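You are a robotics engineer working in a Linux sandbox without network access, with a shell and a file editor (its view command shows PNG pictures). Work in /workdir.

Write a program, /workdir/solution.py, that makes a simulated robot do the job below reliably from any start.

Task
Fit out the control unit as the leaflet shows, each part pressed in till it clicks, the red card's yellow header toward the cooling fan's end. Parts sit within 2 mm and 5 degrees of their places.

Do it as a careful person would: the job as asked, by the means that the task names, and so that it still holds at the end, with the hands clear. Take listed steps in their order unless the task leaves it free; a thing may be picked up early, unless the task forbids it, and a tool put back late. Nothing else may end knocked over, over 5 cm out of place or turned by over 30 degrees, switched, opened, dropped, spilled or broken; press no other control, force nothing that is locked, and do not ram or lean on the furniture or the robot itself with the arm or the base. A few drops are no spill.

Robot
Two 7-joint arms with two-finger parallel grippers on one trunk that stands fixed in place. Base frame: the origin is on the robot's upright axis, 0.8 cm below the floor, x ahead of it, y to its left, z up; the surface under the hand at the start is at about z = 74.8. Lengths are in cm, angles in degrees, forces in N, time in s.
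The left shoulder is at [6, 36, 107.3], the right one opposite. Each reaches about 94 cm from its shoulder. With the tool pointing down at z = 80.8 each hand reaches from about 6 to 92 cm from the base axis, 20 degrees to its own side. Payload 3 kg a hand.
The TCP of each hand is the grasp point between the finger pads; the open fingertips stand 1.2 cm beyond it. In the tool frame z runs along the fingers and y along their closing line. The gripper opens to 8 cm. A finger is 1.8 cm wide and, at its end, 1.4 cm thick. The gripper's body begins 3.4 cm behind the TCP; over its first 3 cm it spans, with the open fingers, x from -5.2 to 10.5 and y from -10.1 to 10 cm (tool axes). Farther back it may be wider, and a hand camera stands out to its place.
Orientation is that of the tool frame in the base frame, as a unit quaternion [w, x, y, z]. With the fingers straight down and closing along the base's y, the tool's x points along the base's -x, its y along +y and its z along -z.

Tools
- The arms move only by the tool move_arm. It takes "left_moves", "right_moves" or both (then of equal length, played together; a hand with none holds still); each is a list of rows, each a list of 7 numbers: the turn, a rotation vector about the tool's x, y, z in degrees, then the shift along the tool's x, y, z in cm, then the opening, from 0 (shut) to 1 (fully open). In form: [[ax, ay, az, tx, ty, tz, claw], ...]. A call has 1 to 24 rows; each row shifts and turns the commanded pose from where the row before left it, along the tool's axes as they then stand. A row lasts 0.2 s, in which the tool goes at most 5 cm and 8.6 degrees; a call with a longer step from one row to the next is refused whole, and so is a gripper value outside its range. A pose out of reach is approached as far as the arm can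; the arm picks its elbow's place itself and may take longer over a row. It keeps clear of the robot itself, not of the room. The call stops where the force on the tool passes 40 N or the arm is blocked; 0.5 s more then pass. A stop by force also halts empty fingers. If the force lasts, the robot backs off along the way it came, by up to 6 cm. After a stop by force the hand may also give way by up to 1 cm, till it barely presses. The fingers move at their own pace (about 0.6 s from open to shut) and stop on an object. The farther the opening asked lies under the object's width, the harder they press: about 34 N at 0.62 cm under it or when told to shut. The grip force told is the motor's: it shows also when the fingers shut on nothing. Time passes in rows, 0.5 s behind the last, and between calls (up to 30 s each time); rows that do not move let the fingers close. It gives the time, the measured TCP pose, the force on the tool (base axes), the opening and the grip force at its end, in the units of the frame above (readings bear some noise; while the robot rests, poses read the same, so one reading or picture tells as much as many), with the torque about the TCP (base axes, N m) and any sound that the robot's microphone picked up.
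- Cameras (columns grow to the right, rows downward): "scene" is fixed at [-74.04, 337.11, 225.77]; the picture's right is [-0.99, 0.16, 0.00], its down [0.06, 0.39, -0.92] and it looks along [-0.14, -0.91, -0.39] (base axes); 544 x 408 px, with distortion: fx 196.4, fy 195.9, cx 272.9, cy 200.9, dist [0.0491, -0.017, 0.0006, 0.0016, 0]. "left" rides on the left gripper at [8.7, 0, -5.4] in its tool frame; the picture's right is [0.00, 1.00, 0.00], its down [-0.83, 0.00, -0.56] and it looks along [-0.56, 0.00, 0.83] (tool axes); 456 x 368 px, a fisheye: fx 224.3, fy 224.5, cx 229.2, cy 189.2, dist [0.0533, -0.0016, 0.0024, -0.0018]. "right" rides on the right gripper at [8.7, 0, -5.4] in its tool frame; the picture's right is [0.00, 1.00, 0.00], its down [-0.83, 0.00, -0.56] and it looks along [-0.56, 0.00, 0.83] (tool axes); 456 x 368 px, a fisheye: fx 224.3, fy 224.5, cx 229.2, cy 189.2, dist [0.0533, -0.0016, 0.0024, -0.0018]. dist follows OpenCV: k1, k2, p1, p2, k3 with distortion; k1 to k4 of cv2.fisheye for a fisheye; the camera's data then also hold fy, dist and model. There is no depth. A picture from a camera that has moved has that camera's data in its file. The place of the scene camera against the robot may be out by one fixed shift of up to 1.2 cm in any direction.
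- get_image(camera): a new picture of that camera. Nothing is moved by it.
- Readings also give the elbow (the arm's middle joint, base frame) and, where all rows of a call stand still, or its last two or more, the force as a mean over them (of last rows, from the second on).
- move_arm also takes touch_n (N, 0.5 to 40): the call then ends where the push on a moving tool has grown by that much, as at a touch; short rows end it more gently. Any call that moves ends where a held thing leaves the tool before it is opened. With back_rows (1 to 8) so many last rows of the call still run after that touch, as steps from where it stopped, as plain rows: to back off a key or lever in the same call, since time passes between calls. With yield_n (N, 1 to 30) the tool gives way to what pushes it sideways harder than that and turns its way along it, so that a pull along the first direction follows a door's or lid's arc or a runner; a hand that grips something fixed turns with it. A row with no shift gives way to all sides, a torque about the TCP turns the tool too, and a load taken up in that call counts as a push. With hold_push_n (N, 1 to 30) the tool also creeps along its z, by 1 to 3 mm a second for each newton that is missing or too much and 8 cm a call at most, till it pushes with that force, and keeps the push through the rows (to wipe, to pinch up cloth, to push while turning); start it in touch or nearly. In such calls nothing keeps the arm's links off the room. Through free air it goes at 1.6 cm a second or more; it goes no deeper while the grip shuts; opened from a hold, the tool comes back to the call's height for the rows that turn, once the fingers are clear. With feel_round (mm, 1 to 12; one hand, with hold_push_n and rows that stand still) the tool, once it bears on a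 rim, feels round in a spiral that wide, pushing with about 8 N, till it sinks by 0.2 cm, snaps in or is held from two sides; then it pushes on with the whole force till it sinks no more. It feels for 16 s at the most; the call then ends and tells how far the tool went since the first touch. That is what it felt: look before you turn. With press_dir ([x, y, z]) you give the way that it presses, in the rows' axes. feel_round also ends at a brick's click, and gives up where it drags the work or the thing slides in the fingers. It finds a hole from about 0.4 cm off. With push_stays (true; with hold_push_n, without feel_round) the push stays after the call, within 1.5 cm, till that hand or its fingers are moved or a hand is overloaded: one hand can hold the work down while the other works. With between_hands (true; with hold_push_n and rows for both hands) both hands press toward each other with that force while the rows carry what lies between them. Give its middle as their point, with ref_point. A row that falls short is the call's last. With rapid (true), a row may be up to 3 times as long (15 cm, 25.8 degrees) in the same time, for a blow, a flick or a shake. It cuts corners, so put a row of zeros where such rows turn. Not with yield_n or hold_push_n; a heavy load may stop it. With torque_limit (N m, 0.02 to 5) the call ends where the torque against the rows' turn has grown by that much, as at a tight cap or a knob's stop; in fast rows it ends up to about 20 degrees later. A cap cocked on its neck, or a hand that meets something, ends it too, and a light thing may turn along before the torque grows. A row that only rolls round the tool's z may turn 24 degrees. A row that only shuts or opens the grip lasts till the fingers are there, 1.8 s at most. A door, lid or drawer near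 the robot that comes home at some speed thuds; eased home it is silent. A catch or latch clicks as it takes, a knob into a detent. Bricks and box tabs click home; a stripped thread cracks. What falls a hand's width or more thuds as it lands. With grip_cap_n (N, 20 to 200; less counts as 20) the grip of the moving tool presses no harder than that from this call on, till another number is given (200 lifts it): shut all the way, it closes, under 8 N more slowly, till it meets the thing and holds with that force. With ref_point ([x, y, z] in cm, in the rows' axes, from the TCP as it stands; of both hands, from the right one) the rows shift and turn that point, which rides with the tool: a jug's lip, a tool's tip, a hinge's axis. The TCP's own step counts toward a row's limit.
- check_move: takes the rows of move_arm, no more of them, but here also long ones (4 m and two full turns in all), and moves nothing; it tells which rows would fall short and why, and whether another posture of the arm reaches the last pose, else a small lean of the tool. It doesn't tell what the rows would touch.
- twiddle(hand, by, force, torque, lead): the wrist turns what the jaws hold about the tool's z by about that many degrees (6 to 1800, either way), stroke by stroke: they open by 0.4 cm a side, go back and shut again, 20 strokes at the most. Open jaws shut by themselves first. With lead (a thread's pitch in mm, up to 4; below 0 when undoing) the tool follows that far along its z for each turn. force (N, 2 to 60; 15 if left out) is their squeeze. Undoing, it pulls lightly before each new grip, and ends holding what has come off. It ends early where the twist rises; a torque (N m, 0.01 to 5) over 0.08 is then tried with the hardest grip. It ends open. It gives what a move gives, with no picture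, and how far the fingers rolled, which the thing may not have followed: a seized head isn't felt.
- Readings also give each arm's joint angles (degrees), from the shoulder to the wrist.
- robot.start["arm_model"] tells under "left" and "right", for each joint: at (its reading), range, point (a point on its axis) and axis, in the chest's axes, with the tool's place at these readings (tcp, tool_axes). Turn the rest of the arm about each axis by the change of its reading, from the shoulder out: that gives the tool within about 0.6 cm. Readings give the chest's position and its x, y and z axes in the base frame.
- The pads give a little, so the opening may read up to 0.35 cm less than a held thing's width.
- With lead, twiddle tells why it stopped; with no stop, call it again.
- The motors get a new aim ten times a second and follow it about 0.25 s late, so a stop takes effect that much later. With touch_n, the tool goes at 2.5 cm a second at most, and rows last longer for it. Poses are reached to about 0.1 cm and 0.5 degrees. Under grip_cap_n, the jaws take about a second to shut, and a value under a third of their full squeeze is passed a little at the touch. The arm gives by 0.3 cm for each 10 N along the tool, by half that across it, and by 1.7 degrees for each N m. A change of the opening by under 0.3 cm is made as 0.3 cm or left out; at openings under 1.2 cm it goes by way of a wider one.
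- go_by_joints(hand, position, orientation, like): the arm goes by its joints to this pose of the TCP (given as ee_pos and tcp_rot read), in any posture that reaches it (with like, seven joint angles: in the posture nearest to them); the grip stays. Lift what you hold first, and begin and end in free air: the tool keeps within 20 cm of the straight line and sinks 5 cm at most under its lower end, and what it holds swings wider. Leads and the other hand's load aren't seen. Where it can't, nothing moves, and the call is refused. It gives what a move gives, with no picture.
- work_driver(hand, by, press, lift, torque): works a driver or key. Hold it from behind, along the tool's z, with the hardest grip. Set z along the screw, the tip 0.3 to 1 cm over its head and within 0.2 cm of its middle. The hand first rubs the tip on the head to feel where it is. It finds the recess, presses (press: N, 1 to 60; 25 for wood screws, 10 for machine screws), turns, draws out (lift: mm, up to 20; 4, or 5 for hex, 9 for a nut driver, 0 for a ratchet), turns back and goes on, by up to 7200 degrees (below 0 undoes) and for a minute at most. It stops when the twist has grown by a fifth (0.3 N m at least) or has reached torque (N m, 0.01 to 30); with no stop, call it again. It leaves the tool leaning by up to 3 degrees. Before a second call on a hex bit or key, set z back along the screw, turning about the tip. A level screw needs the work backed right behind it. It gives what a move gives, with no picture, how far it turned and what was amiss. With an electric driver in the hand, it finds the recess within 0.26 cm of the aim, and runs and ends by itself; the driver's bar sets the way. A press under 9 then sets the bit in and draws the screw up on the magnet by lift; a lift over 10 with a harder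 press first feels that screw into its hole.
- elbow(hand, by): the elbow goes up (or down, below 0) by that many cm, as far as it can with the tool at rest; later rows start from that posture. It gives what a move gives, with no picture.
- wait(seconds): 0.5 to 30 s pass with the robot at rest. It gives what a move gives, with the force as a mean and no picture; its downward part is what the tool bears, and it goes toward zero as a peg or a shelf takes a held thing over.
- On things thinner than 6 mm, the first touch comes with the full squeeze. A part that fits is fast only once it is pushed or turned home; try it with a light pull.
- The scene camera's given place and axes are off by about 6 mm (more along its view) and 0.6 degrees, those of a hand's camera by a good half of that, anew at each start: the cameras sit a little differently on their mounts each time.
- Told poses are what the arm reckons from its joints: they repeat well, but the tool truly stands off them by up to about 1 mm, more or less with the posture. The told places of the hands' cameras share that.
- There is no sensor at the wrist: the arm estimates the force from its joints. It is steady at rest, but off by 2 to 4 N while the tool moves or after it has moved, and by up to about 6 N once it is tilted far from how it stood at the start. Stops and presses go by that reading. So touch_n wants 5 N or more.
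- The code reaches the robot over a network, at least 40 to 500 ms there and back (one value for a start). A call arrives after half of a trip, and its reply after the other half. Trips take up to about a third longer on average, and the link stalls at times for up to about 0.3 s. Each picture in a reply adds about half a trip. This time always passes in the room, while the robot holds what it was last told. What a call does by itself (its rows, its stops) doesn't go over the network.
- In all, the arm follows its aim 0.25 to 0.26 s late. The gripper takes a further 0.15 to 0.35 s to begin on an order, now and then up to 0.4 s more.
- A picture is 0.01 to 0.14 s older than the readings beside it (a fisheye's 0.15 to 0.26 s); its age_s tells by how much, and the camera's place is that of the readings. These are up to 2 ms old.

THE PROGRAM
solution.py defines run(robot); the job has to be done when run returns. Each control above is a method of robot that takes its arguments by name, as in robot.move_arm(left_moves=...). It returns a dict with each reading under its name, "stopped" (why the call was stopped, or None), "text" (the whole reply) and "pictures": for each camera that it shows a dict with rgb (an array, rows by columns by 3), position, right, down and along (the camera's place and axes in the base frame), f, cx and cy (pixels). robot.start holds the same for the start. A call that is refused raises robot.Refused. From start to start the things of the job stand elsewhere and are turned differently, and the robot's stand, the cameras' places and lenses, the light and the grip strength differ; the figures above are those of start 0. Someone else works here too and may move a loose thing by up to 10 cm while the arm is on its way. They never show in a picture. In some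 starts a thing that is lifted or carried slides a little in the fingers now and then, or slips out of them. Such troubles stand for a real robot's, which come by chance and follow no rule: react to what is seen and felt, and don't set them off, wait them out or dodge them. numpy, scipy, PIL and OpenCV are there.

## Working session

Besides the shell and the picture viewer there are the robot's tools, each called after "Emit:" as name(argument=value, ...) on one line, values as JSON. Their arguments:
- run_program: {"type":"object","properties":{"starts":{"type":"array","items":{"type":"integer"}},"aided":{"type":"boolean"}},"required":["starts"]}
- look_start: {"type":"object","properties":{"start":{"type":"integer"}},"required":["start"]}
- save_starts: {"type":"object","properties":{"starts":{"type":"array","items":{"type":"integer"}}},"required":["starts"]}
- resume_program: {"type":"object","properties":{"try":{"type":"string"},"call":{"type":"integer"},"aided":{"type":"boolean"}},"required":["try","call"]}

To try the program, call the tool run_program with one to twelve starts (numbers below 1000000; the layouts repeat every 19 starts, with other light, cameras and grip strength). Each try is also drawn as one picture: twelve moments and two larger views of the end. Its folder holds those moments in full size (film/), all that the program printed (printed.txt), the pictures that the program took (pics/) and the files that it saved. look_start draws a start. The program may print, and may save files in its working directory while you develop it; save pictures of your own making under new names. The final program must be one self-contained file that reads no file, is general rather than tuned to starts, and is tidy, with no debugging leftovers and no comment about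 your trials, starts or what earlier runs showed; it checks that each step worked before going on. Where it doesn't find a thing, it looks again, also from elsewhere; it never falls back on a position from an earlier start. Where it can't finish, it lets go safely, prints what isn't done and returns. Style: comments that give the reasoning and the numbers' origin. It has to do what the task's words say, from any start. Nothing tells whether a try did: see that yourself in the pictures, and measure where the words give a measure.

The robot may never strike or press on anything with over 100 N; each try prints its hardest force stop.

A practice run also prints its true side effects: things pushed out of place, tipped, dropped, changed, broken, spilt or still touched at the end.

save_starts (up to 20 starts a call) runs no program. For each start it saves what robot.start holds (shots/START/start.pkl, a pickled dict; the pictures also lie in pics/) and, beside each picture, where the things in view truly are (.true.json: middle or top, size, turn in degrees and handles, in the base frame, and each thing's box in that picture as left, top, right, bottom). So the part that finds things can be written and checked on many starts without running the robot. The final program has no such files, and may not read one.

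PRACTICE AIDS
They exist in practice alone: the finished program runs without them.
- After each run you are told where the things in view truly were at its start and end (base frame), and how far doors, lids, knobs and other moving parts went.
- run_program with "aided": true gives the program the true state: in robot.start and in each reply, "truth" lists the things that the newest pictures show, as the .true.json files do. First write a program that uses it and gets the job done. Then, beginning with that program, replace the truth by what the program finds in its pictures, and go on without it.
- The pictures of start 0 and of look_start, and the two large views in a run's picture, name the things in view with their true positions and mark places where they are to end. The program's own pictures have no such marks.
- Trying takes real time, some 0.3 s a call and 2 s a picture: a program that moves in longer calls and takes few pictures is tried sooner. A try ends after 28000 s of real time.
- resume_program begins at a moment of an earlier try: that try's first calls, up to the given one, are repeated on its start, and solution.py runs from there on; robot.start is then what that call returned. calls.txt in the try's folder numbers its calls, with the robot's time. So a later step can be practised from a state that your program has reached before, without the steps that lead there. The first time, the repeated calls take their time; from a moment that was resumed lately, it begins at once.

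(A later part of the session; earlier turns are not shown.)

```bash
cd /workdir && cat src/40_view.py src/45_edges.py src/50_bench.py
```

```text
# ------------------------------------------------------------------ pictures

# Weights of red, green and blue for the board's own edges: black sockets and bright green
# ones against the dark green board, and that against its pale chassis.
BOARD_CONTRASTS = {"socket": (2, -4, 0), "header": (0, 3, 0), "circuit board": (-1.5, 0, 0)}


def told_pose(picture):
    return frame(picture["right"], picture["along"], picture["position"])


class View:
    """A hand camera's picture with its fisheye model."""

    def __init__(self, picture, arm):
        self.arm, self.opening = arm, arm.opening
        self.rgb = np.asarray(picture["rgb"], np.float32)
        self.told = told_pose(picture)
        self.tool = self.told @ inverse(arm.told_mount)
        self.focal = np.array([picture["f"], picture["fy"]])
        self.centre = np.array([picture["cx"], picture["cy"]])
        self.lens = np.r_[1, picture["dist"]][::-1]
        self.held = arm.load.boxes.grown(0.3).at(self.tool @ arm.load.pose) if arm.load else Boxes()
        self.known = {}

    @property
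    def pose(self):
        return self.told @ nudge(self.arm.mount)

    @property
    def eye(self):
        return self.pose[:3, 3]

    def pixels(self, points, pose=None):
        pose = self.pose if pose is None else pose
        q = (points - pose[:3, 3]) @ pose[:3, :3]
        r = np.hypot(q[..., 0], q[..., 1]) + 1e-9
        angle = np.arctan2(r, q[..., 2])
        return q[..., :2] * (angle * np.polyval(self.lens, angle ** 2) / r)[..., None] * self.focal + self.centre

    def on_level(self, pixels, height):
        """The points at this height that the pixels show."""
        m = (pixels - self.centre) / self.focal
        r = np.linalg.norm(m, axis=-1, keepdims=True) + 1e-9
        angle = r
        for _ in range(6):
            angle = r / np.polyval(self.lens, angle ** 2)
        rays = np.concatenate([m / r * np.sin(angle), np.cos(angle)], -1) @ self.pose[:3, :3].T
        return self.eye + rays * (height - self.eye[2]) / np.minimum(rays[..., 2:], -0.02)

    def framed(self, pixels, margin=5):
        """Which pixels lie in the picture and in the lens's circle, whose radius is about 1.1 focal lengths."""
        inside = (pixels >= margin) & (pixels < np.array(self.rgb.shape[1::-1]) - margin)
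        return inside.all(-1) & (np.linalg.norm(pixels - self.centre, axis=-1) < 1.08 * self.focal[0] - margin)

    def sees(self, points, blockers=Boxes()):
        """Which points are in the picture and not behind the hand, its load or the blockers."""
        front = hand_boxes(self.opening)[:8].grown(0.12).at(self.tool)  # the rest of the hand lies behind the camera
        return self.framed(self.pixels(points)) & ~(front + self.held + blockers).hide(self.eye, points)

    def sample(self, image, pixels):
        grid = pixels.astype(np.float32).reshape(len(pixels), -1, 2)
        values = cv2.remap(image, grid[..., 0], grid[..., 1], cv2.INTER_LINEAR, borderMode=cv2.BORDER_REPLICATE)
        return values.reshape(pixels.shape[:-1] + image.shape[2:])

    @cached_property
    def tints(self):
        """Brightness, warmth (red over blue) and greenness, relative to the bench near by.

        The bench is the one large thing of even colour, so this takes out the camera's cast and the light.
        """
        def split(relative):
            light = relative.mean(2)
            red, green, blue = np.moveaxis(relative / (light[..., None] + 0.08), 2, 0)
            return light, red - blue, green - (red + blue) / 2

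        smooth = cv2.GaussianBlur(self.rgb, (0, 0), 0.7)
        small = cv2.resize(smooth, None, fx=0.25, fy=0.25, interpolation=cv2.INTER_AREA)
        light, warmth, greenness = split(small / self.arm.palette)
        weight = ((abs(warmth) < 0.11) & (abs(greenness) < 0.06) & (light > 0.6) & (light < 1.6)).astype(np.float32)
        bench = ((cv2.GaussianBlur(small * weight[..., None], (0, 0), 4) + 0.01 * self.arm.palette)
                 / (cv2.GaussianBlur(weight, (0, 0), 4)[..., None] + 0.01))
        return split(smooth / cv2.resize(bench, self.rgb.shape[1::-1]))

    def likeness(self, colour):
        """A picture that is higher by about 1 on things of this colour than on what lies round them."""
        if colour not in self.known:
            self.known[colour] = self.work_out(colour).astype(np.float32)
        return self.known[colour]

    def work_out(self, colour):
        if colour in BOARD_CONTRASTS:
            return self.rgb / self.arm.palette @ BOARD_CONTRASTS[colour]
        if colour in ("pale", "dark"):
            return np.log(self.rgb.mean(2) + 15) * (1 if colour == "pale" else -1)
        light, warmth, greenness = self.tints
        if colour == "bench":
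            return 1 - np.maximum(np.hypot(warmth / 0.25, greenness / 0.16), abs(np.log(light + 0.01)) / 1.3)
        if colour == "white":  # the bench is bluish, so white has a warmth of 0.28
            cream = np.clip(warmth, -0.1, 0.3) - np.maximum(warmth - 0.45, 0)
            shade = 0.6 * np.clip(light - 1, 0, 0.4) + 2 * np.minimum(light - 0.55, 0)
            return np.maximum(3.2 * cream + shade - 2 * np.maximum(abs(greenness) - 0.05, 0), -0.3)
        if colour == "black":
            return np.clip((0.77 - light) / 0.4 - 5 * np.maximum(np.hypot(warmth - 0.13, 2 * greenness) - 0.25, 0), 0, 1.1)
        if colour == "bright green":  # a terminal block has 2.2 times the circuit board's excess of green
            excess = greenness * (light + 0.08)
            return (excess / np.median(np.r_[excess[greenness > 0.12], [0.17] * 2000]) - 1) / 1.2
        if colour == "green":
            return np.clip(greenness / 0.42 - np.maximum(warmth - 0.3, 0), -0.3, 1.1)
        return np.clip(warmth / (-0.5 if colour == "blue" else 1.1), -0.2, 1.1)


# -------------------------------------------------- fitting outlines to edges

@dataclass
class Edges:
    """Points of a model's outline (its frame, scale 1), and the picture's edges found for them."""
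    view: View
    points: np.ndarray
    pixels: np.ndarray
    normals: np.ndarray
    sought: int

    def misses(self, pose, scale, camera=None):
        return ((self.view.pixels(place(pose, scale * self.points), camera) - self.pixels) * self.normals).sum(1)


def outline(view, solid, pose, scale):
    """Points about 3 pixels apart on a solid's outline as the camera sees it, with steps outward and along it."""
    eye = place(inverse(pose), view.eye) / scale
    vertices = replace(solid, size=np.array(solid.size) - 2 * solid.bevel).vertices(1.0)
    rays = (vertices - eye) @ frame(Z + 0.3 * X, solid.middle - eye)[:3, :3]
    ring = vertices[cv2.convexHull(np.float32(rays[:, :2] / np.maximum(rays[:, 2:], 0.1)), returnPoints=False)[:, 0]]
    spacing = 3 * np.linalg.norm(rays, axis=1).mean() / view.focal[0]
    points, steps = [], []
    for a, b in zip(ring, np.roll(ring, -1, 0)):
        length = np.linalg.norm(b - a)
        count = int(np.clip(length / spacing, 1, 30))
        keep_off = min(0.08 / (length + 1e-6), 0.5)  # blur rounds the corners
        outward = unit(np.cross(b - a, a - eye))
        along = keep_off + (1 - 2 * keep_off) * (np.arange(count)[:, None] + 0.5) / count
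        points.append(a + (b - a) * along + solid.bevel * outward)
        steps.append(np.tile([0.02 * outward, 0.02 * unit(b - a)], (count, 1, 1)))
    return np.vstack(points), *np.vstack(steps).transpose(1, 0, 2)


def visible_outlines(view, solids, pose, scale, blockers):
    """For each solid: its colour, its outline's visible points, their pixels and the outward normals there."""
    own = boxes_of(solids, scale).at(pose)
    for i, solid in enumerate(solids):
        points, outward, along = outline(view, solid, pose, scale)
        world = place(pose, scale * np.array([points, points + along, points - outward]))
        # The model's other solids hide a point if they are well in front of it, or behind it in the same colour.
        others, rays = np.arange(len(solids)) != i, unit(world[0] - view.eye)
        alike = others & [s.colour == solid.colour for s in solids]
        seen = (view.sees(world[0], blockers) & ~own[others].hide(view.eye, world[0] - 0.3 * rays)
                & ~own[alike].grown(-0.05).hide(view.eye, world[0] + 2 * rays))
        if seen.any():
            pixels, along, inside = view.pixels(world[:, seen])
            normals = unit(along - pixels)[:, ::-1] * (1, -1)
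            yield solid.colour, points[seen], pixels, normals * np.sign(((pixels - inside) * normals).sum(1))[:, None]


def find_edges(view, solids, pose, scale, reach, blockers):
    """Look across the outline, so many pixels to each side, for where the solid's colour ends."""
    offsets = np.arange(-reach - 2, reach + 2.1, 0.5)
    found, sought = [(np.zeros((0, 3)), np.zeros((0, 2)), np.zeros((0, 2)))], 0
    for colour, points, pixels, normals in visible_outlines(view, solids, pose, scale, blockers):
        across = pixels[:, None] + offsets[:, None] * normals[:, None]
        beside = normals[:, None, ::-1] * (1, -1)
        profile, colours = (np.mean([view.sample(image, across + k * beside) for k in (-1, 0, 1)], 0)
                            for image in (view.likeness(colour), view.rgb))
        fall = -2 * gaussian_filter1d(profile, 1.3, axis=1, order=1)  # per pixel
        left, middle, right = fall[:, :-2], fall[:, 1:-1], fall[:, 2:]
        peaks = middle * (middle >= left) * (middle > right) * (abs(offsets[1:-1]) <= reach)
        rows, best = np.arange(len(points)), (peaks * np.exp(-0.5 * (offsets[1:-1] / (1.2 * reach)) ** 2)).argmax(1)
        offset = offsets[1 + best]
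        # A part's likeness is not linear in the colours, which shifts its edges; the colours tell just where they lie.
        change = gaussian_filter1d(profile[..., None] if colour in BOARD_CONTRASTS else colours, 1.0, axis=1, order=1)
        for _ in range(3):
            near = np.exp(-0.5 * ((offsets - offset[:, None]) / 1.3) ** 2)
            step = np.einsum("nm,nmc->nc", near, change)
            weights = near * np.maximum(np.einsum("nmc,nc->nm", change, step), 0) ** 2 + 1e-9 * near
            offset = weights @ offsets / weights.sum(1)
        strong = peaks[rows, best] > 0.05  # a full step, blurred over 3 pixels, gives 0.3
        found.append((points[strong], (pixels + offset[:, None] * normals)[strong], normals[strong]))
        sought += len(points)
    return Edges(view, *map(np.vstack, zip(*found)), sought)


def agreement(edges, pose, scale):
    """The share of the visible outline that has an edge within a pixel."""
    return sum((abs(e.misses(pose, scale)) < 1).sum() for e in edges) / max(sum(e.sought for e in edges), 20)


def softened(misses, width):
    """Misses that count less and less beyond this width (Cauchy's loss), as they are likely to be other edges."""
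    return np.sign(misses) * width * np.sqrt(np.log1p((misses / width) ** 2))


def fit_pose(views, solids, scale, pose, leeway, reaches, blockers=Boxes()):
    """Move a model till its outline lies on the pictures' edges; gives the pose and the agreement.

    The leeway holds directions of shift and turn in the model's frame, each as long as it is uncertain.
    """
    start, x = pose, np.zeros(len(leeway))
    for reach in reaches:
        edges = [find_edges(view, solids, pose, scale, reach, blockers) for view in views]

        def misses(x):
            off = np.concatenate([e.misses(start @ nudge(x @ leeway), scale) for e in edges])
            # The 15 or so points along an edge are off together, by about 0.3 pixels.
            return np.r_[softened(off, reach / 3), 0.3 * np.sqrt(15) * x]

        x = least_squares(misses, x, max_nfev=12).x
        pose = start @ nudge(x @ leeway)
    return pose, agreement(edges, pose, scale)


def calibrate(views, pose, scale, reaches):
    """Fit the board's pose and scale and both cameras' mounts to pictures of the board.

    Gives the pose, the scale and the worst picture's agreement, which is low if the board was moved meanwhile.
    """
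    arms = list(dict.fromkeys(view.arm for view in views))
    doubt = np.array([0.25, 0.25, 0.5, 0.4, 0.4, 0.4])  # of a mount, from the data sheet
    for reach in reaches:
        edges = [find_edges(view, LANDMARKS, pose, scale, reach, Boxes()) for view in views]

        def unpack(x):
            return pose @ nudge([*x[:3], 0, 0, x[3]]), x[4], dict(zip(arms, x[5:].reshape(-1, 6)))

        def misses(x):
            board, size, mounts = unpack(x)
            mounted = {arm: nudge(mount) for arm, mount in mounts.items()}
            return np.concatenate([e.misses(board, size, e.view.told @ mounted[e.view.arm]) for e in edges]
                                  + [np.tile(mount / doubt / 4, 40) for mount in mounts.values()])

        x = np.concatenate([[0, 0, 0, 0, scale], *(arm.mount for arm in arms)])
        pose, scale, mounts = unpack(least_squares(misses, x, loss="cauchy", f_scale=reach / 3, x_scale="jac", max_nfev=10).x)
        for arm in arms:
            arm.mount = mounts[arm]
    return pose, scale, min(agreement([e], pose, scale) for e in edges if e.sought > 50)


def leeway_along(axes, shifts, turns):
    """A leeway of so many cm along and degrees about the rows of axes; zeros are left out."""
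    amounts = np.r_[shifts, turns]
    return (np.diag(amounts) @ np.kron(np.eye(2), axes))[amounts > 0]


# ---------------------------------------------------------- the bench, coarse

BENCH_GUESS = 74.3  # the data sheet's height, good to about a centimetre; the board gives the true one
CELL = 0.5
GRID = np.stack(np.meshgrid(np.arange(15, 125, CELL), np.arange(-90, 90, CELL), indexing="ij"), -1)


def grid_at(height):
    return np.dstack([GRID, np.full(GRID.shape[:2], height)])


def cells_of(points):
    """The grid's indices for these points."""
    cells = np.clip(np.round((points[..., :2] - GRID[0, 0]) / CELL), 0, np.array(GRID.shape[:2]) - 1)
    return tuple(np.moveaxis(cells.astype(int), -1, 0))


def learn_palette(arm, views):
    """The bench's colour in this camera: the commonest colour in front of the robot."""
    points = grid_at(BENCH_GUESS)[60:130:2, 90:270:2].reshape(-1, 3)
    colours = np.vstack([v.sample(v.rgb, v.pixels(points[v.sees(points)])) for v in views if v.arm is arm])
    colour = np.median(colours, 0)
    for tolerance in (0.15, 0.08, 0.05):
        relative = colours / colour
        even = np.ptp(relative, axis=1) < tolerance * relative.mean(1)
        colour = np.median(colours[even], 0)
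    arm.palette = colour.astype(np.float32)


def map_of(views, colour, height):
    """How many pictures show this colour at each grid point, and how many show the point at all."""
    points = grid_at(height).reshape(-1, 3)
    hits, looks = np.zeros((2, len(points)))
    for view in views:
        near = np.flatnonzero(np.linalg.norm(points - view.eye, axis=1) < 62)
        for chunk in np.array_split(near[view.sees(points[near])], 4):
            looks[chunk] += 1
            hits[chunk] += view.sample(view.likeness(colour), view.pixels(points[chunk])) > 0.5
    return hits.reshape(GRID.shape[:2]), looks.reshape(GRID.shape[:2])


def disc(diameter):
    return cv2.getStructuringElement(cv2.MORPH_ELLIPSE, (int(diameter) // 2 * 2 + 1,) * 2)


def patches(mask, least):
    """The cells of each patch of a grid mask that is at least so wide, largest first; small holes don't count."""
    mask = cv2.medianBlur(mask.astype(np.uint8), 5)
    count, labels = cv2.connectedComponents(cv2.morphologyEx(mask, cv2.MORPH_OPEN, disc(least / CELL)))
    return sorted((GRID[labels == i] for i in range(1, count)), key=len, reverse=True)


def rectangle_round(points, height):
    """The smallest rectangle round the points: its pose, with x along the long side, and its size."""
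    centre, size, angle = cv2.minAreaRect(np.float32(points))
    return shift(*centre, height) @ turn(Z * (angle + 90 * (size[1] > size[0]))), sorted(size, reverse=True)


def spot_board(views, height):
    """The board's rough pose and scale: a greenish rectangle on the bench with all its black sockets on one side."""
    points = grid_at(height)
    bench, looks = map_of(views, "bench", height)
    green, black = (map_of(views, colour, height)[0] > 0.3 * looks for colour in ("green", "black"))
    for cells in patches(bench < 0.5 * looks, 9):  # the opening takes off parts that lie close by
        pose, size = rectangle_round(cells, height)
        scales = np.divide(size, CHASSIS.size[:2])
        local = place(inverse(pose), points)
        inside = (abs(local[..., :2]) < np.divide(size, 2) - 1.5).all(-1)
        if abs(scales - 1).max() < 0.22 and green[inside].mean() > 0.1:
            return pose @ turn(Z * 180 * (local[inside & black, 1].sum() < 0)), scales[0]
    raise Trouble("the board is not in sight")


def leaflet_box(cells, height):
    """The leaflet's stand, from the patch that it hides: it rises from the patch's front edge and leans back."""
    def front_length(pose):
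        depth = cells @ pose[:2, 0]
        return (depth < np.percentile(depth, 0.5) + 1.5).sum()

    facing = max((turn(Z * angle) for angle in range(-45, 46)), key=front_length)
    depth, across = (cells @ facing[:2, :2]).T
    front = np.percentile(depth, 0.5) - CELL
    across = across[depth < front + 5]
    # It is 30 cm long and leans by 34 degrees; 30 degrees keep on the safe side.
    return Boxes.spanning([(0, 15, across.min() - 1, across.max() + 1, -10, 32)]).at(facing @ shift(front, 0, height) @ turn(Y * 30))
```

```bash
cd /workdir && cat src/55_things.py src/57_marks.py src/60_scene.py src/75_look.py
```

```text
# ------------------------------------------------------------ the loose parts

@dataclass(eq=False)
class Thing:
    """Something loose on the bench; of no kind if it is not one of the parts."""
    kind: Kind
    pose: np.ndarray
    boxes: Boxes   # in its own frame
    misfits: dict  # for each kind that it might be, how badly its outlines fit, in pixels
    views: list = None  # the close pictures of it


@dataclass(eq=False)
class Blob:
    """A patch of one colour in a picture, with its outline cast on the surface under it."""
    view: View
    colour: str
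    shadow: np.ndarray
    area: float
    pixel: float   # cm to a pixel there
    yellow: bool
    middle: np.ndarray


BEARINGS = np.array([(np.cos(a), np.sin(a)) for a in np.arange(24) * np.pi / 12])


def floor_in(view, top, height):
    """The pixels beyond the bench's outline that show a pale floor, rather than a white part that juts out."""
    coarse = np.stack(np.meshgrid(*(np.arange(2.0, n, 4) for n in view.rgb.shape[1::-1])), -1)
    beyond = cv2.resize(1 - cv2.erode(top, disc(3))[cells_of(view.on_level(coarse, height))], view.rgb.shape[1::-1])
    pale = np.float32(beyond * (view.likeness("white") > 0.45))
    light = view.tints[0]
    share, total = (cv2.blur(image, (61, 61)) for image in (pale, pale * light))
    return (beyond > 0) & (share > 0.15) & (light * share < np.maximum(1.15 * total, 1.1 * share))


def find_blobs(view, top, height):
    """The patches of the parts' colours in a picture, with their outlines cast on this level."""
    blobs = []
    for colour in ("warm", "blue", "green", "black", "white"):
        mask = (view.likeness(colour) > 0.45).astype(np.uint8)
        if colour == "white":  # the blurred rim of a warm thing passes for white
            mask &= 1 - cv2.dilate((view.likeness("warm") > 0.45).astype(np.uint8), disc(5))
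            mask[floor_in(view, top, height)] = 0
        if colour == "green":  # the wire entries nearly cut a terminal block in two
            mask = cv2.morphologyEx(mask, cv2.MORPH_CLOSE, disc(3))
        mask = cv2.morphologyEx(mask, cv2.MORPH_OPEN, disc(3))
        for contour in cv2.findContours(mask, cv2.RETR_EXTERNAL, cv2.CHAIN_APPROX_NONE)[0]:
            shadow = view.on_level(contour[:, 0].astype(float), height)
            area = cv2.contourArea(np.float32(shadow[:, :2]))
            if len(contour) >= 14 and (5 if colour == "black" else 0.8) < area < 150:
                inside = cv2.drawContours(np.zeros_like(mask), [contour], 0, 1, -1) & mask
                _, warmth, greenness = (np.median(tint[inside > 0]) for tint in view.tints)
                ray = shadow.mean(0) - view.eye
                middle = shadow.mean(0) + 0.8 * ray / ray[2]  # the parts' middles are some 0.8 cm up
                blobs.append(Blob(view, colour, shadow, area, np.linalg.norm(ray) / view.focal[0], greenness > -0.1 * warmth, middle[:2]))
    # The card's can and chips and the fan's hub are not things of their own.
    hosts = [(b, cv2.convexHull(np.float32(b.shadow[:, :2]))) for b in blobs if b.colour in ("warm", "black")]
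    return [b for b in blobs if not any(
        host is not b and cv2.pointPolygonTest(hull, b.shadow.mean(0)[:2].tolist(), False) > 0 for host, hull in hosts)]


def resting_poses(kind):
    """How a part can lie, with how unusual that is: on its broadest face it is steadiest."""
    if kind is CARD:  # on its rest, or slipped half off it
        tilts = [t for t in itertools.product(range(-28, 29, 7), repeat=2) if np.hypot(*t) < 32]
        return [(turn((*tilt, 0)), 0.0) for tilt in tilts]
    faces = {0: turn(Y * 90), 1: turn(X * 90), 2: np.eye(4)}
    axes = (0, 2) if kind in (PILLAR, FAN) else (0, 1, 2)
    return [(faces[axis], 0.0 if axis == np.argmin(kind.size) else 0.35) for axis in axes]


def match_outlines(kind, blobs, height, scale):
    """The pose in which a part of this kind casts the blobs' outlines best, and the misfit in pixels.

    Outlines are compared by their extents in 24 directions, for each way to lie and each 4 degrees of turn.
    """
    rounding = blobs[0].pixel + 0.04  # blur and bevels take off the corners
    solids = [s for s in kind.solids if s.family == blobs[0].colour]
    vertices = np.vstack([replace(s, size=np.maximum(np.array(s.size) - 2 * rounding / scale, 0)).vertices(scale) for s in solids])
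    faces, oddness = zip(*resting_poses(kind))
    yaws = np.array([turn(Z * yaw) for yaw in range(0, 360 if kind in (PILLAR, CARD) else 180, 4)])
    poses = (yaws[:, None] @ np.array(faces)).reshape(-1, 4, 4)
    turned = vertices @ poses[:, :3, :3].transpose(0, 2, 1)
    extents = turned[..., :2] @ BEARINGS.T
    poses[:, 2, 3] = resting = height - boxes_of(kind.solids, scale).at(poses).lowest()
    poses[:, :2, 3] = np.mean([b.middle for b in blobs], 0)
    unknowns = 3 if kind is CARD else 2  # only the card's height is not given by the bench
    for _ in range(3):
        misses, slopes = [], []
        for blob in blobs:
            eye, weight = blob.view.eye, 1 / (blob.pixel + 0.03)
            offset = poses[:, :3, 3] - eye
            spread = (height - eye[2]) / (offset[:, 2:] + turned[..., 2])
            cast = (spread[..., None] * (extents + (offset[:, :2] @ BEARINGS.T)[:, None])).max(1)
            miss = ((blob.shadow - eye)[:, :2] @ BEARINGS.T).max(0) + 0.5 * blob.pixel - cast - rounding * spread.mean()
            misses.append(weight * (miss - np.clip(miss.mean(1, keepdims=True), -0.4 * blob.pixel, 0.4 * blob.pixel)))
            slopes.append(weight * np.dstack([spread.mean(1)[:, None, None] * BEARINGS, -cast / offset[:, 2:]])[..., :unknowns])
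        J, transposed = np.hstack(slopes), np.hstack(slopes).transpose(0, 2, 1)
        poses[:, :unknowns, 3] += np.clip(np.linalg.solve(transposed @ J, transposed @ np.hstack(misses)[..., None])[..., 0], -1.5, 1.5)
    # A picture that shows only a piece of the thing must not spoil the others' verdict.
    misfit = np.minimum(np.sqrt(np.square(misses).mean(2)), 4).mean(0) + np.tile(oddness, len(yaws))
    misfit += np.maximum(resting - poses[:, 2, 3] - 0.5, 0)  # nothing is sunk into the bench
    return poses[misfit.argmin()], misfit.min()


def make_things(blobs, height, scale):
    """Group the blobs of several pictures by place and colour, and tell what each group is."""
    groups = []
    for blob in sorted(blobs, key=lambda b: b.pixel):
        home = [g for g in groups if g[0].colour == blob.colour and np.linalg.norm(g[0].middle - blob.middle) < 1.8]
        if not home:
            groups.append([blob])
        elif len(home[0]) < 4 and all(b.view is not blob.view for b in home[0]):
            home[0].append(blob)
    things = []
    for group in groups:
        colour, yellow = group[0].colour, np.mean([b.yellow for b in group]) > 0.5
        kinds = [k for k in KINDS if k.colour == colour and k is not CARD]
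        if colour == "warm":  # the card measures 57 square cm; half of that will do, as it may lie aslant
            kinds = [ORANGE_RELAY, YELLOW_FUSE if yellow else RED_FUSE] + [CARD] * int(group[0].area > 28)
        matches = {kind: match_outlines(kind, group, height, scale) for kind in kinds}
        misfits = {kind: misfit for kind, (_, misfit) in matches.items()}
        kind = min(kinds, key=misfits.get)
        if misfits[kind] < 2.2:
            things.append(Thing(kind, matches[kind][0], boxes_of(kind.solids, scale), misfits))
        else:  # the card's rest, which is 1.2 cm high, or things that touch
            pose, size = rectangle_round(group[0].shadow[:, :2], height + 0.6 * scale)
            things.append(Thing(None, pose, Boxes([np.eye(4)], [(size[0] / 2, size[1] / 2, 0.6 * scale)]), misfits))
    return things


# ------------------------------------------------------- which end is the top

def marks_of(kind):
    """What tells a part's top: a tone, spots that have it, spots that don't, and the way their face looks."""
    def spots(xs, ys, zs):
        return np.array(list(itertools.product(xs, ys, zs)), float)

    x, y, z = np.array(kind.size) / 2
    if kind.ways:  # wire entries on both sides, above the middle
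        entries = 0.762 * (np.arange(kind.ways) - (kind.ways - 1) / 2)
        return [("dark", spots(entries, [side * y], (0.4, 0.5, 0.6)), spots(entries, [side * y], (-0.5, -0.2)), side * Y)
                for side in (-1, 1)]
    if kind is PILLAR:  # the pin, which shows from all round, but not from an end
        return [("white", spots([0], [0], (1.5, 1.6, 1.7)), spots([0], [0], (-1.6, -1.7, -1.8)), None)]
    if kind is CARD:  # the yellow header, against the chips at the other end
        return [("pale", spots([3], (-1, 0, 1), [0.3]), spots([-3], (-1, 0, 1), [-0.5]), Z)]
    if kind is FAN:  # the hub
        return [("pale", spots((-0.2, 0.2), (-0.2, 0.2), [z]), spots((-0.9, 0.9), (-0.9, 0.9), [z]), Z)]
    across = np.linspace(-0.55, 0.55, 7) * x  # the rating, printed across the top
    return [("dark" if kind.colour in ("white", "yellow") else "pale",
             spots(across, (-0.12, 0, 0.12), [z]), spots(across, (-0.7, -0.55, 0.55, 0.7), [z]), Z)]


def facing_marks(kind, pose, scale, eye):
    """The marks that face the eye, with their spots in the base frame."""
    for tone, marked, plain, normal in marks_of(kind):
        toward = unit(eye - place(pose, scale * marked.mean(0))) @ pose[:3, :3]
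        if abs(toward[2]) < 0.5 if normal is None else toward @ normal > 0.33:
            yield tone, place(pose, scale * marked), place(pose, scale * plain)


def mark_strength(kind, pose, scale, views, blockers):
    """How clearly the pictures show the marks where this pose puts them; NaN if none could show them.

    In this measure a blank face gives 0.05 at the most and the faintest print 0.15.
    """
    strengths = [np.subtract(*(view.sample(view.likeness(tone), view.pixels(p)).mean() for p in (marked, plain)))
                 for view in views for tone, marked, plain in facing_marks(kind, pose, scale, view.eye)
                 if view.sees(np.vstack([marked, plain]), blockers).all()]
    return np.mean(strengths) if strengths else np.nan


def lookalike_poses(kind, pose):
    """The poses that differ in how the part would go into its socket, but hardly in its outline."""
    if kind is CARD:
        return [pose, pose @ turn(Z * 180)]
    if kind is PILLAR and abs(pose[2, 2]) > 0.9:  # it cannot stand on its pin
        return [pose]
    x, y, z = kind.size
    quarters = [turn(axis * 90) for axis, a, b in ((X, y, z), (Y, x, z)) if abs(a - b) < 0.3]
    return [pose @ quarter @ flip for quarter in [np.eye(4)] + quarters for flip in (np.eye(4), turn(X * 180))]


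# ------------------------------------------------------ what stands where

WAYPOINTS = np.array(list(itertools.product(range(30, 85, 3), range(-54, 55, 3))), float)


class Scene:
    """What is known of the bench and all that is on it."""

    def __init__(self):
        self.board, self.scale = shift(0, 0, BENCH_GUESS + BOARD_HEIGHT), 1.0
        self.outline = None      # of the bench's top
        self.top = None          # the grid's cells within it
        self.clutter = Boxes()   # the leaflet and the other big things
        self.hazard = None       # for each cell, how bad it would be if a part fell there
        self.things = []
        self.fitted = []
        self.calibrated = False

    @property
    def height(self):
        return self.board[2, 3] - BOARD_HEIGHT * self.scale

    def inset(self, points):
        """How far the points lie inside the bench's outline."""
        return np.array([cv2.pointPolygonTest(self.outline, (float(p[0]), float(p[1])), True) for p in points])

    def fitted_boxes(self):
        """The fitted parts in the board's frame."""
        return sum((boxes_of(s.kind.solids, self.scale).at(seated_pose(s, self.scale)) for s in self.fitted), Boxes())

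    def unit_boxes(self):
        """The control unit as it stands now."""
        return (boxes_of([CHASSIS, *SOCKETS, *CAPACITORS, *STUDS], self.scale) + self.fitted_boxes()).at(self.board)

    def coloured(self, family):
        """All known things that may show in this colour."""
        placed = ([((*CHASSIS_RIM, *SOCKETS, *CAPACITORS, *STUDS), self.board)]
                  + [(s.kind.solids, self.board @ seated_pose(s, self.scale)) for s in self.fitted]
                  + [(t.kind.solids, t.pose) for t in self.things if t.kind])
        boxes = [boxes_of([s for s in solids if s.family == family], self.scale).at(pose) for solids, pose in placed]
        card_rest = [t.boxes.at(t.pose) for t in self.things if not t.kind and family == "white" and t.boxes.halves[0, 1] > 2]
        return sum(boxes + card_rest, self.clutter)

    def loose_boxes(self, but=None, parts_only=False):
        return sum((t.boxes.at(t.pose) for t in self.things if t is not but and (t.kind or not parts_only)), Boxes())

    def obstacles(self, but=None):
        return self.unit_boxes() + self.clutter + self.loose_boxes(but)

    def safest_ways(self, places):
        """For each place the hazard of carrying a part from there to the first one, and the next place on that way."""
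        lengths = np.linalg.norm(places[:, None] - places, axis=2)
        a, b = np.nonzero(lengths < 14)
        legs = np.zeros_like(lengths)
        legs[a, b] = lengths[a, b] * self.hazard[cells_of(np.linspace(places[a], places[b], 8))].mean(0) + 0.1
        return dijkstra(legs, indices=0, return_predecessors=True)

    def map_bench(self, views):
        """Find the bench's outline, the big things that stand on it, and where a fallen part is hard to get back."""
        bench, looks = map_of(views, "bench", self.height)
        self.outline = cv2.convexHull(np.float32(patches(bench > 0, 5)[0]))
        corners = np.int32((self.outline - GRID[0, 0]) / CELL)[..., ::-1].copy()
        self.top = cv2.fillConvexPoly(np.zeros(bench.shape, np.uint8), corners, 1)
        off_board = (abs(place(inverse(self.board), grid_at(0))[..., :2]) > np.array(CHASSIS.size[:2]) * self.scale / 2 + 1).any(-1)
        self.clutter = Boxes()
        for i, cells in enumerate(patches((self.top > 0) & off_board & (looks > 0) & (bench == 0), 7.5)):
            pose, size = rectangle_round(cells, self.height)
            if i == 0 and size[0] > 30:
                self.clutter += leaflet_box(cells, self.height)
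            else:  # a carton or a spool; they are less than 10 cm high
                self.clutter += Boxes([pose], [(size[0] / 2, size[1] / 2, 10)])
        cluttered = self.clutter.contain(grid_at(self.height + 2).reshape(-1, 3)).reshape(bench.shape)
        # A part bounces a few cm; one that goes over the bench's edge is lost for good.
        self.hazard = 1 + sum(weight * np.maximum(1 - CELL * cv2.distanceTransform(np.uint8(safe), cv2.DIST_L2, 3) / reach, 0)
                              for safe, weight, reach in ((self.top, 10, 10), (off_board, 6, 5), (~cluttered, 6, 8)))

    def note(self, views):
        """Bring the list of loose things up to date with these pictures."""
        blockers = self.unit_boxes() + self.clutter

        def whole(blob):
            view, centre = blob.view, blob.shadow.mean(0)
            return (np.linalg.norm(centre[:2] - view.eye[:2]) < 1.25 * (view.eye[2] - self.height) and self.inset([centre])[0] > -1.5
                    and view.sees(blob.shadow + 2.5 * blob.pixel * unit(blob.shadow - centre)).all()
                    and not blockers.hide(view.eye, blob.shadow).any())

        def absent(thing):
            centre = thing.pose[None, :3, 3]
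            return any(v.sees(centre, blockers)[0] and v.sample(v.likeness("bench"), v.pixels(centre))[0] > 0.7 for v in views
                       if np.linalg.norm(centre[0, :2] - v.eye[:2]) < 1.25 * (v.eye[2] - self.height))

        blobs = [blob for view in views for blob in find_blobs(view, self.top, self.height) if whole(blob)]
        seen = sorted(make_things(blobs, self.height, self.scale), key=lambda thing: thing.misfits.get(thing.kind, np.inf))
        # Two things cannot be in one place: the newer and better fitting one stands for both.
        earlier, self.things, chassis = self.things, [], blockers[:1].grown(-0.8)
        for thing in sorted(seen + earlier, key=lambda thing: not thing.kind):
            on_bench = self.inset([thing.pose[:3, 3]])[0] > (-0.7 if thing.kind else 1)
            if on_bench and not absent(thing) and thing.boxes.at(thing.pose).gap(self.loose_boxes() + chassis) > -0.25:
                self.things.append(thing)


# -------------------------------------------------------------------- looking

def overview(body, offset):
    """Eight pictures that cover the bench, from 38 cm above it, where the hands clear all that stands there."""
    views = []
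    for x, tilt, y in ((44, 18, 14), (44, 18, -14), (58, 25, -14), (58, 25, 14)):
        goals = {arm: tool_for_camera((x - offset, y + offset + 28 * arm.sign, 112), tilt, 0) for arm in body.arms}
        if views:
            move_together(goals)
        else:
            for arm in body.arms:
                body.travel(arm, goals[arm], meeting=True)
        views += [arm.look() for arm in body.arms]
    return views


def tour_of_board(body, arm):
    """Six pictures of the board with the hand turned as differently as can be, to calibrate its camera."""
    centre = body.scene.board[:3, 3]
    poses = np.array([tool_for_camera(centre + 23 * place(turn(Z * heading) @ turn(-Y * (tilt - 10)), Z), tilt, heading)
                      for heading in range(0, 360, 20) for tilt in (4, 20, 36, 52)])
    cost = body.effort(arm, poses)
    poses, cost = poses[np.isfinite(cost)], cost[np.isfinite(cost)]
    if not len(poses):
        return []
    chosen = [poses[cost.argmin()]]
    for _ in range(5):
        # A tilt tells as much as a turn about the vertical that is twice as large.
        novelty = [min(np.linalg.norm((pose - c)[:3, :3] * [[1], [1], [2]]) for c in chosen) for pose in poses]
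        chosen.append(poses[np.argmax(novelty - 0.05 * cost)])
    rolls = arm.kinematics.solve(np.array(chosen))[0][:, 6]
    views = []
    for i in np.argsort(rolls * np.sign(rolls.mean() - arm.joints[6])):
        body.travel(arm, chosen[i])
        views.append(arm.look())
    return views


def survey(body, offset):
    """Find the board, the bench and all that is on it. The first survey also calibrates the cameras."""
    scene = body.scene
    for arm in body.arms:
        arm.grip(8)
    views = overview(body, offset)
    if not scene.calibrated:
        for arm in body.arms:
            learn_palette(arm, views)
    board, scale = spot_board(views, scene.board[2, 3])
    near = sorted(views, key=lambda view: np.linalg.norm(view.eye - board[:3, 3]))[:5]
    if scene.calibrated:
        level = leeway_along(np.eye(3), (1, 1, 0), (0, 0, 3))
        board, agreed = max((fit_pose(near, LANDMARKS, scene.scale, board @ way, level, (6, 4, 2), scene.fitted_boxes().at(board @ way))
                             for way in (np.eye(4), turn(Z * 180))), key=lambda fit: fit[1])
        scene.board = board if agreed > 0.4 else scene.board
    else:
        scene.board, scene.scale, _ = calibrate(near, board, scale, (6, 5, 4, 3))
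        scene.map_bench(views)
        near += [view for arm in body.arms for view in tour_of_board(body, arm)]
        scene.board, scene.scale, agreed = calibrate(near, scene.board, scene.scale, (6, 4, 3, 2, 2))
    if agreed <= 0.4:
        raise Trouble("the pictures do not agree on the board's place")
    scene.calibrated, scene.things = True, [thing for thing in scene.things if thing.kind]
    scene.map_bench(views)
    scene.note(views)


def viewpoints(centre, far):
    """Tool poses that show a point from all round, 41 degrees off the vertical, and a cost for the other distance."""
    ways = list(itertools.product((False, True), range(0, 360, 30), ((0, 22), (0, 37), (0, 54), (30, 54), (-30, 54))))
    poses = [tool_for_camera(centre + (1.4 if farther else 1) * place(turn(Z * bearing), (12.5, 0, 14.5)), tilt, bearing + 180 + aside)
             for farther, bearing, (aside, tilt) in ways]
    return np.array(poses), np.array([2.4 * (way[0] != far) for way in ways])


def next_look(body, thing, views, unseen=(), far=False):
    """Go where the thing is in full view, from a new side, with the most of these poses' marks facing the camera."""
    scene, centre = body.scene, thing.pose[:3, 3]
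    poses, cost = viewpoints(centre, far or thing.kind is CARD)
    blockers = scene.obstacles(but=thing)
    corners = np.vstack([place(thing.pose, solid.vertices(scene.scale)) for solid in thing.kind.solids]) + 0.1 * Z
    for i, eye in enumerate((poses @ CAMERA)[:, :3, 3]):
        hidden = blockers.grown(0.1).hide(eye, corners)
        cost[i] += 2.5 * hidden.any() + 3 * hidden.mean()
        cost[i] -= 3 * min(2, sum(any(facing_marks(thing.kind, pose, scene.scale, eye)) for pose in unseen))
        cost[i] += sum(8 * max(unit(eye - centre) @ unit(view.eye - centre) - 0.6, 0) for view in views)
    # The hand on the thing's side is the first choice, as it does not send the other away.
    costs = np.array([cost + body.effort(arm, poses) - np.clip(arm.sign * centre[1] / 15, -1.5, 1.5) for arm in body.arms])
    which, best = np.unravel_index(costs.argmin(), costs.shape)
    if np.isinf(costs.min()):
        raise Trouble(f"no hand gets near enough to see the {thing.kind.name}")
    body.travel(body.arms[which], poses[best], opening=8)
    return body.arms[which].look()


def look_round(body, kind, centre, count, far=False):
    """Pictures from all round a place where a part of this kind may be."""
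    views = []
    for _ in range(count):
        views.append(next_look(body, Thing(kind, shift(centre), Boxes(), {}), views, far=far))
    return views


def refit(scene, thing, views, reaches):
    """Fit a lying thing's pose to the pictures' edges; gives the agreement."""
    lifted = thing.kind is CARD
    leeway = leeway_along(thing.pose[:3, :3], (0.5, 0.5, 0.3 * lifted), (4 * lifted, 4 * lifted, 6))
    thing.pose, agreed = fit_pose(views, thing.kind.outlined, scene.scale, thing.pose, leeway, reaches, scene.obstacles(but=thing))
    return agreed


def examine(body, thing):
    """Look at a thing from close by till it is clear that it is this part, and which end is its top."""
    scene, kind, views = body.scene, thing.kind, []
    unseen = lookalike_poses(kind, thing.pose)
    while len(views) < 5:
        views.append(next_look(body, thing, views, unseen))
        scene.note(views)
        same = [t for t in scene.things if t.kind is kind and np.linalg.norm(t.pose[:2, 3] - thing.pose[:2, 3]) < 1.5]
        if not same:
            return None
        thing = same[0]
        refit(scene, thing, views, (4, 2))
        poses = lookalike_poses(kind, thing.pose)
        strengths = np.array([mark_strength(kind, pose, scene.scale, views, scene.obstacles(but=thing)) for pose in poses])
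        unseen = [pose for pose, strength in zip(poses, strengths) if np.isnan(strength)]
        # An end that could not be seen counts for just more than a blank one.
        ranks = np.argsort(np.nan_to_num(strengths, nan=0.07))
        thing.pose, thing.views = poses[ranks[-1]], views
        print("   examine", kind.name, np.round(strengths, 2), round(thing.misfits[kind], 2))  # DEV
        clear = strengths[ranks[-1]] > (0.4 if kind in (PILLAR, CARD, FAN) else 0.11) or len(poses) == 1
        if clear and len(views) > (kind is CARD):  # the card's tilt takes two pictures
            return thing
    if len(unseen) != 1 and not strengths[ranks[-1]] > 0.07:
        raise Trouble(f"the {kind.name} shows no top")
    return thing
```

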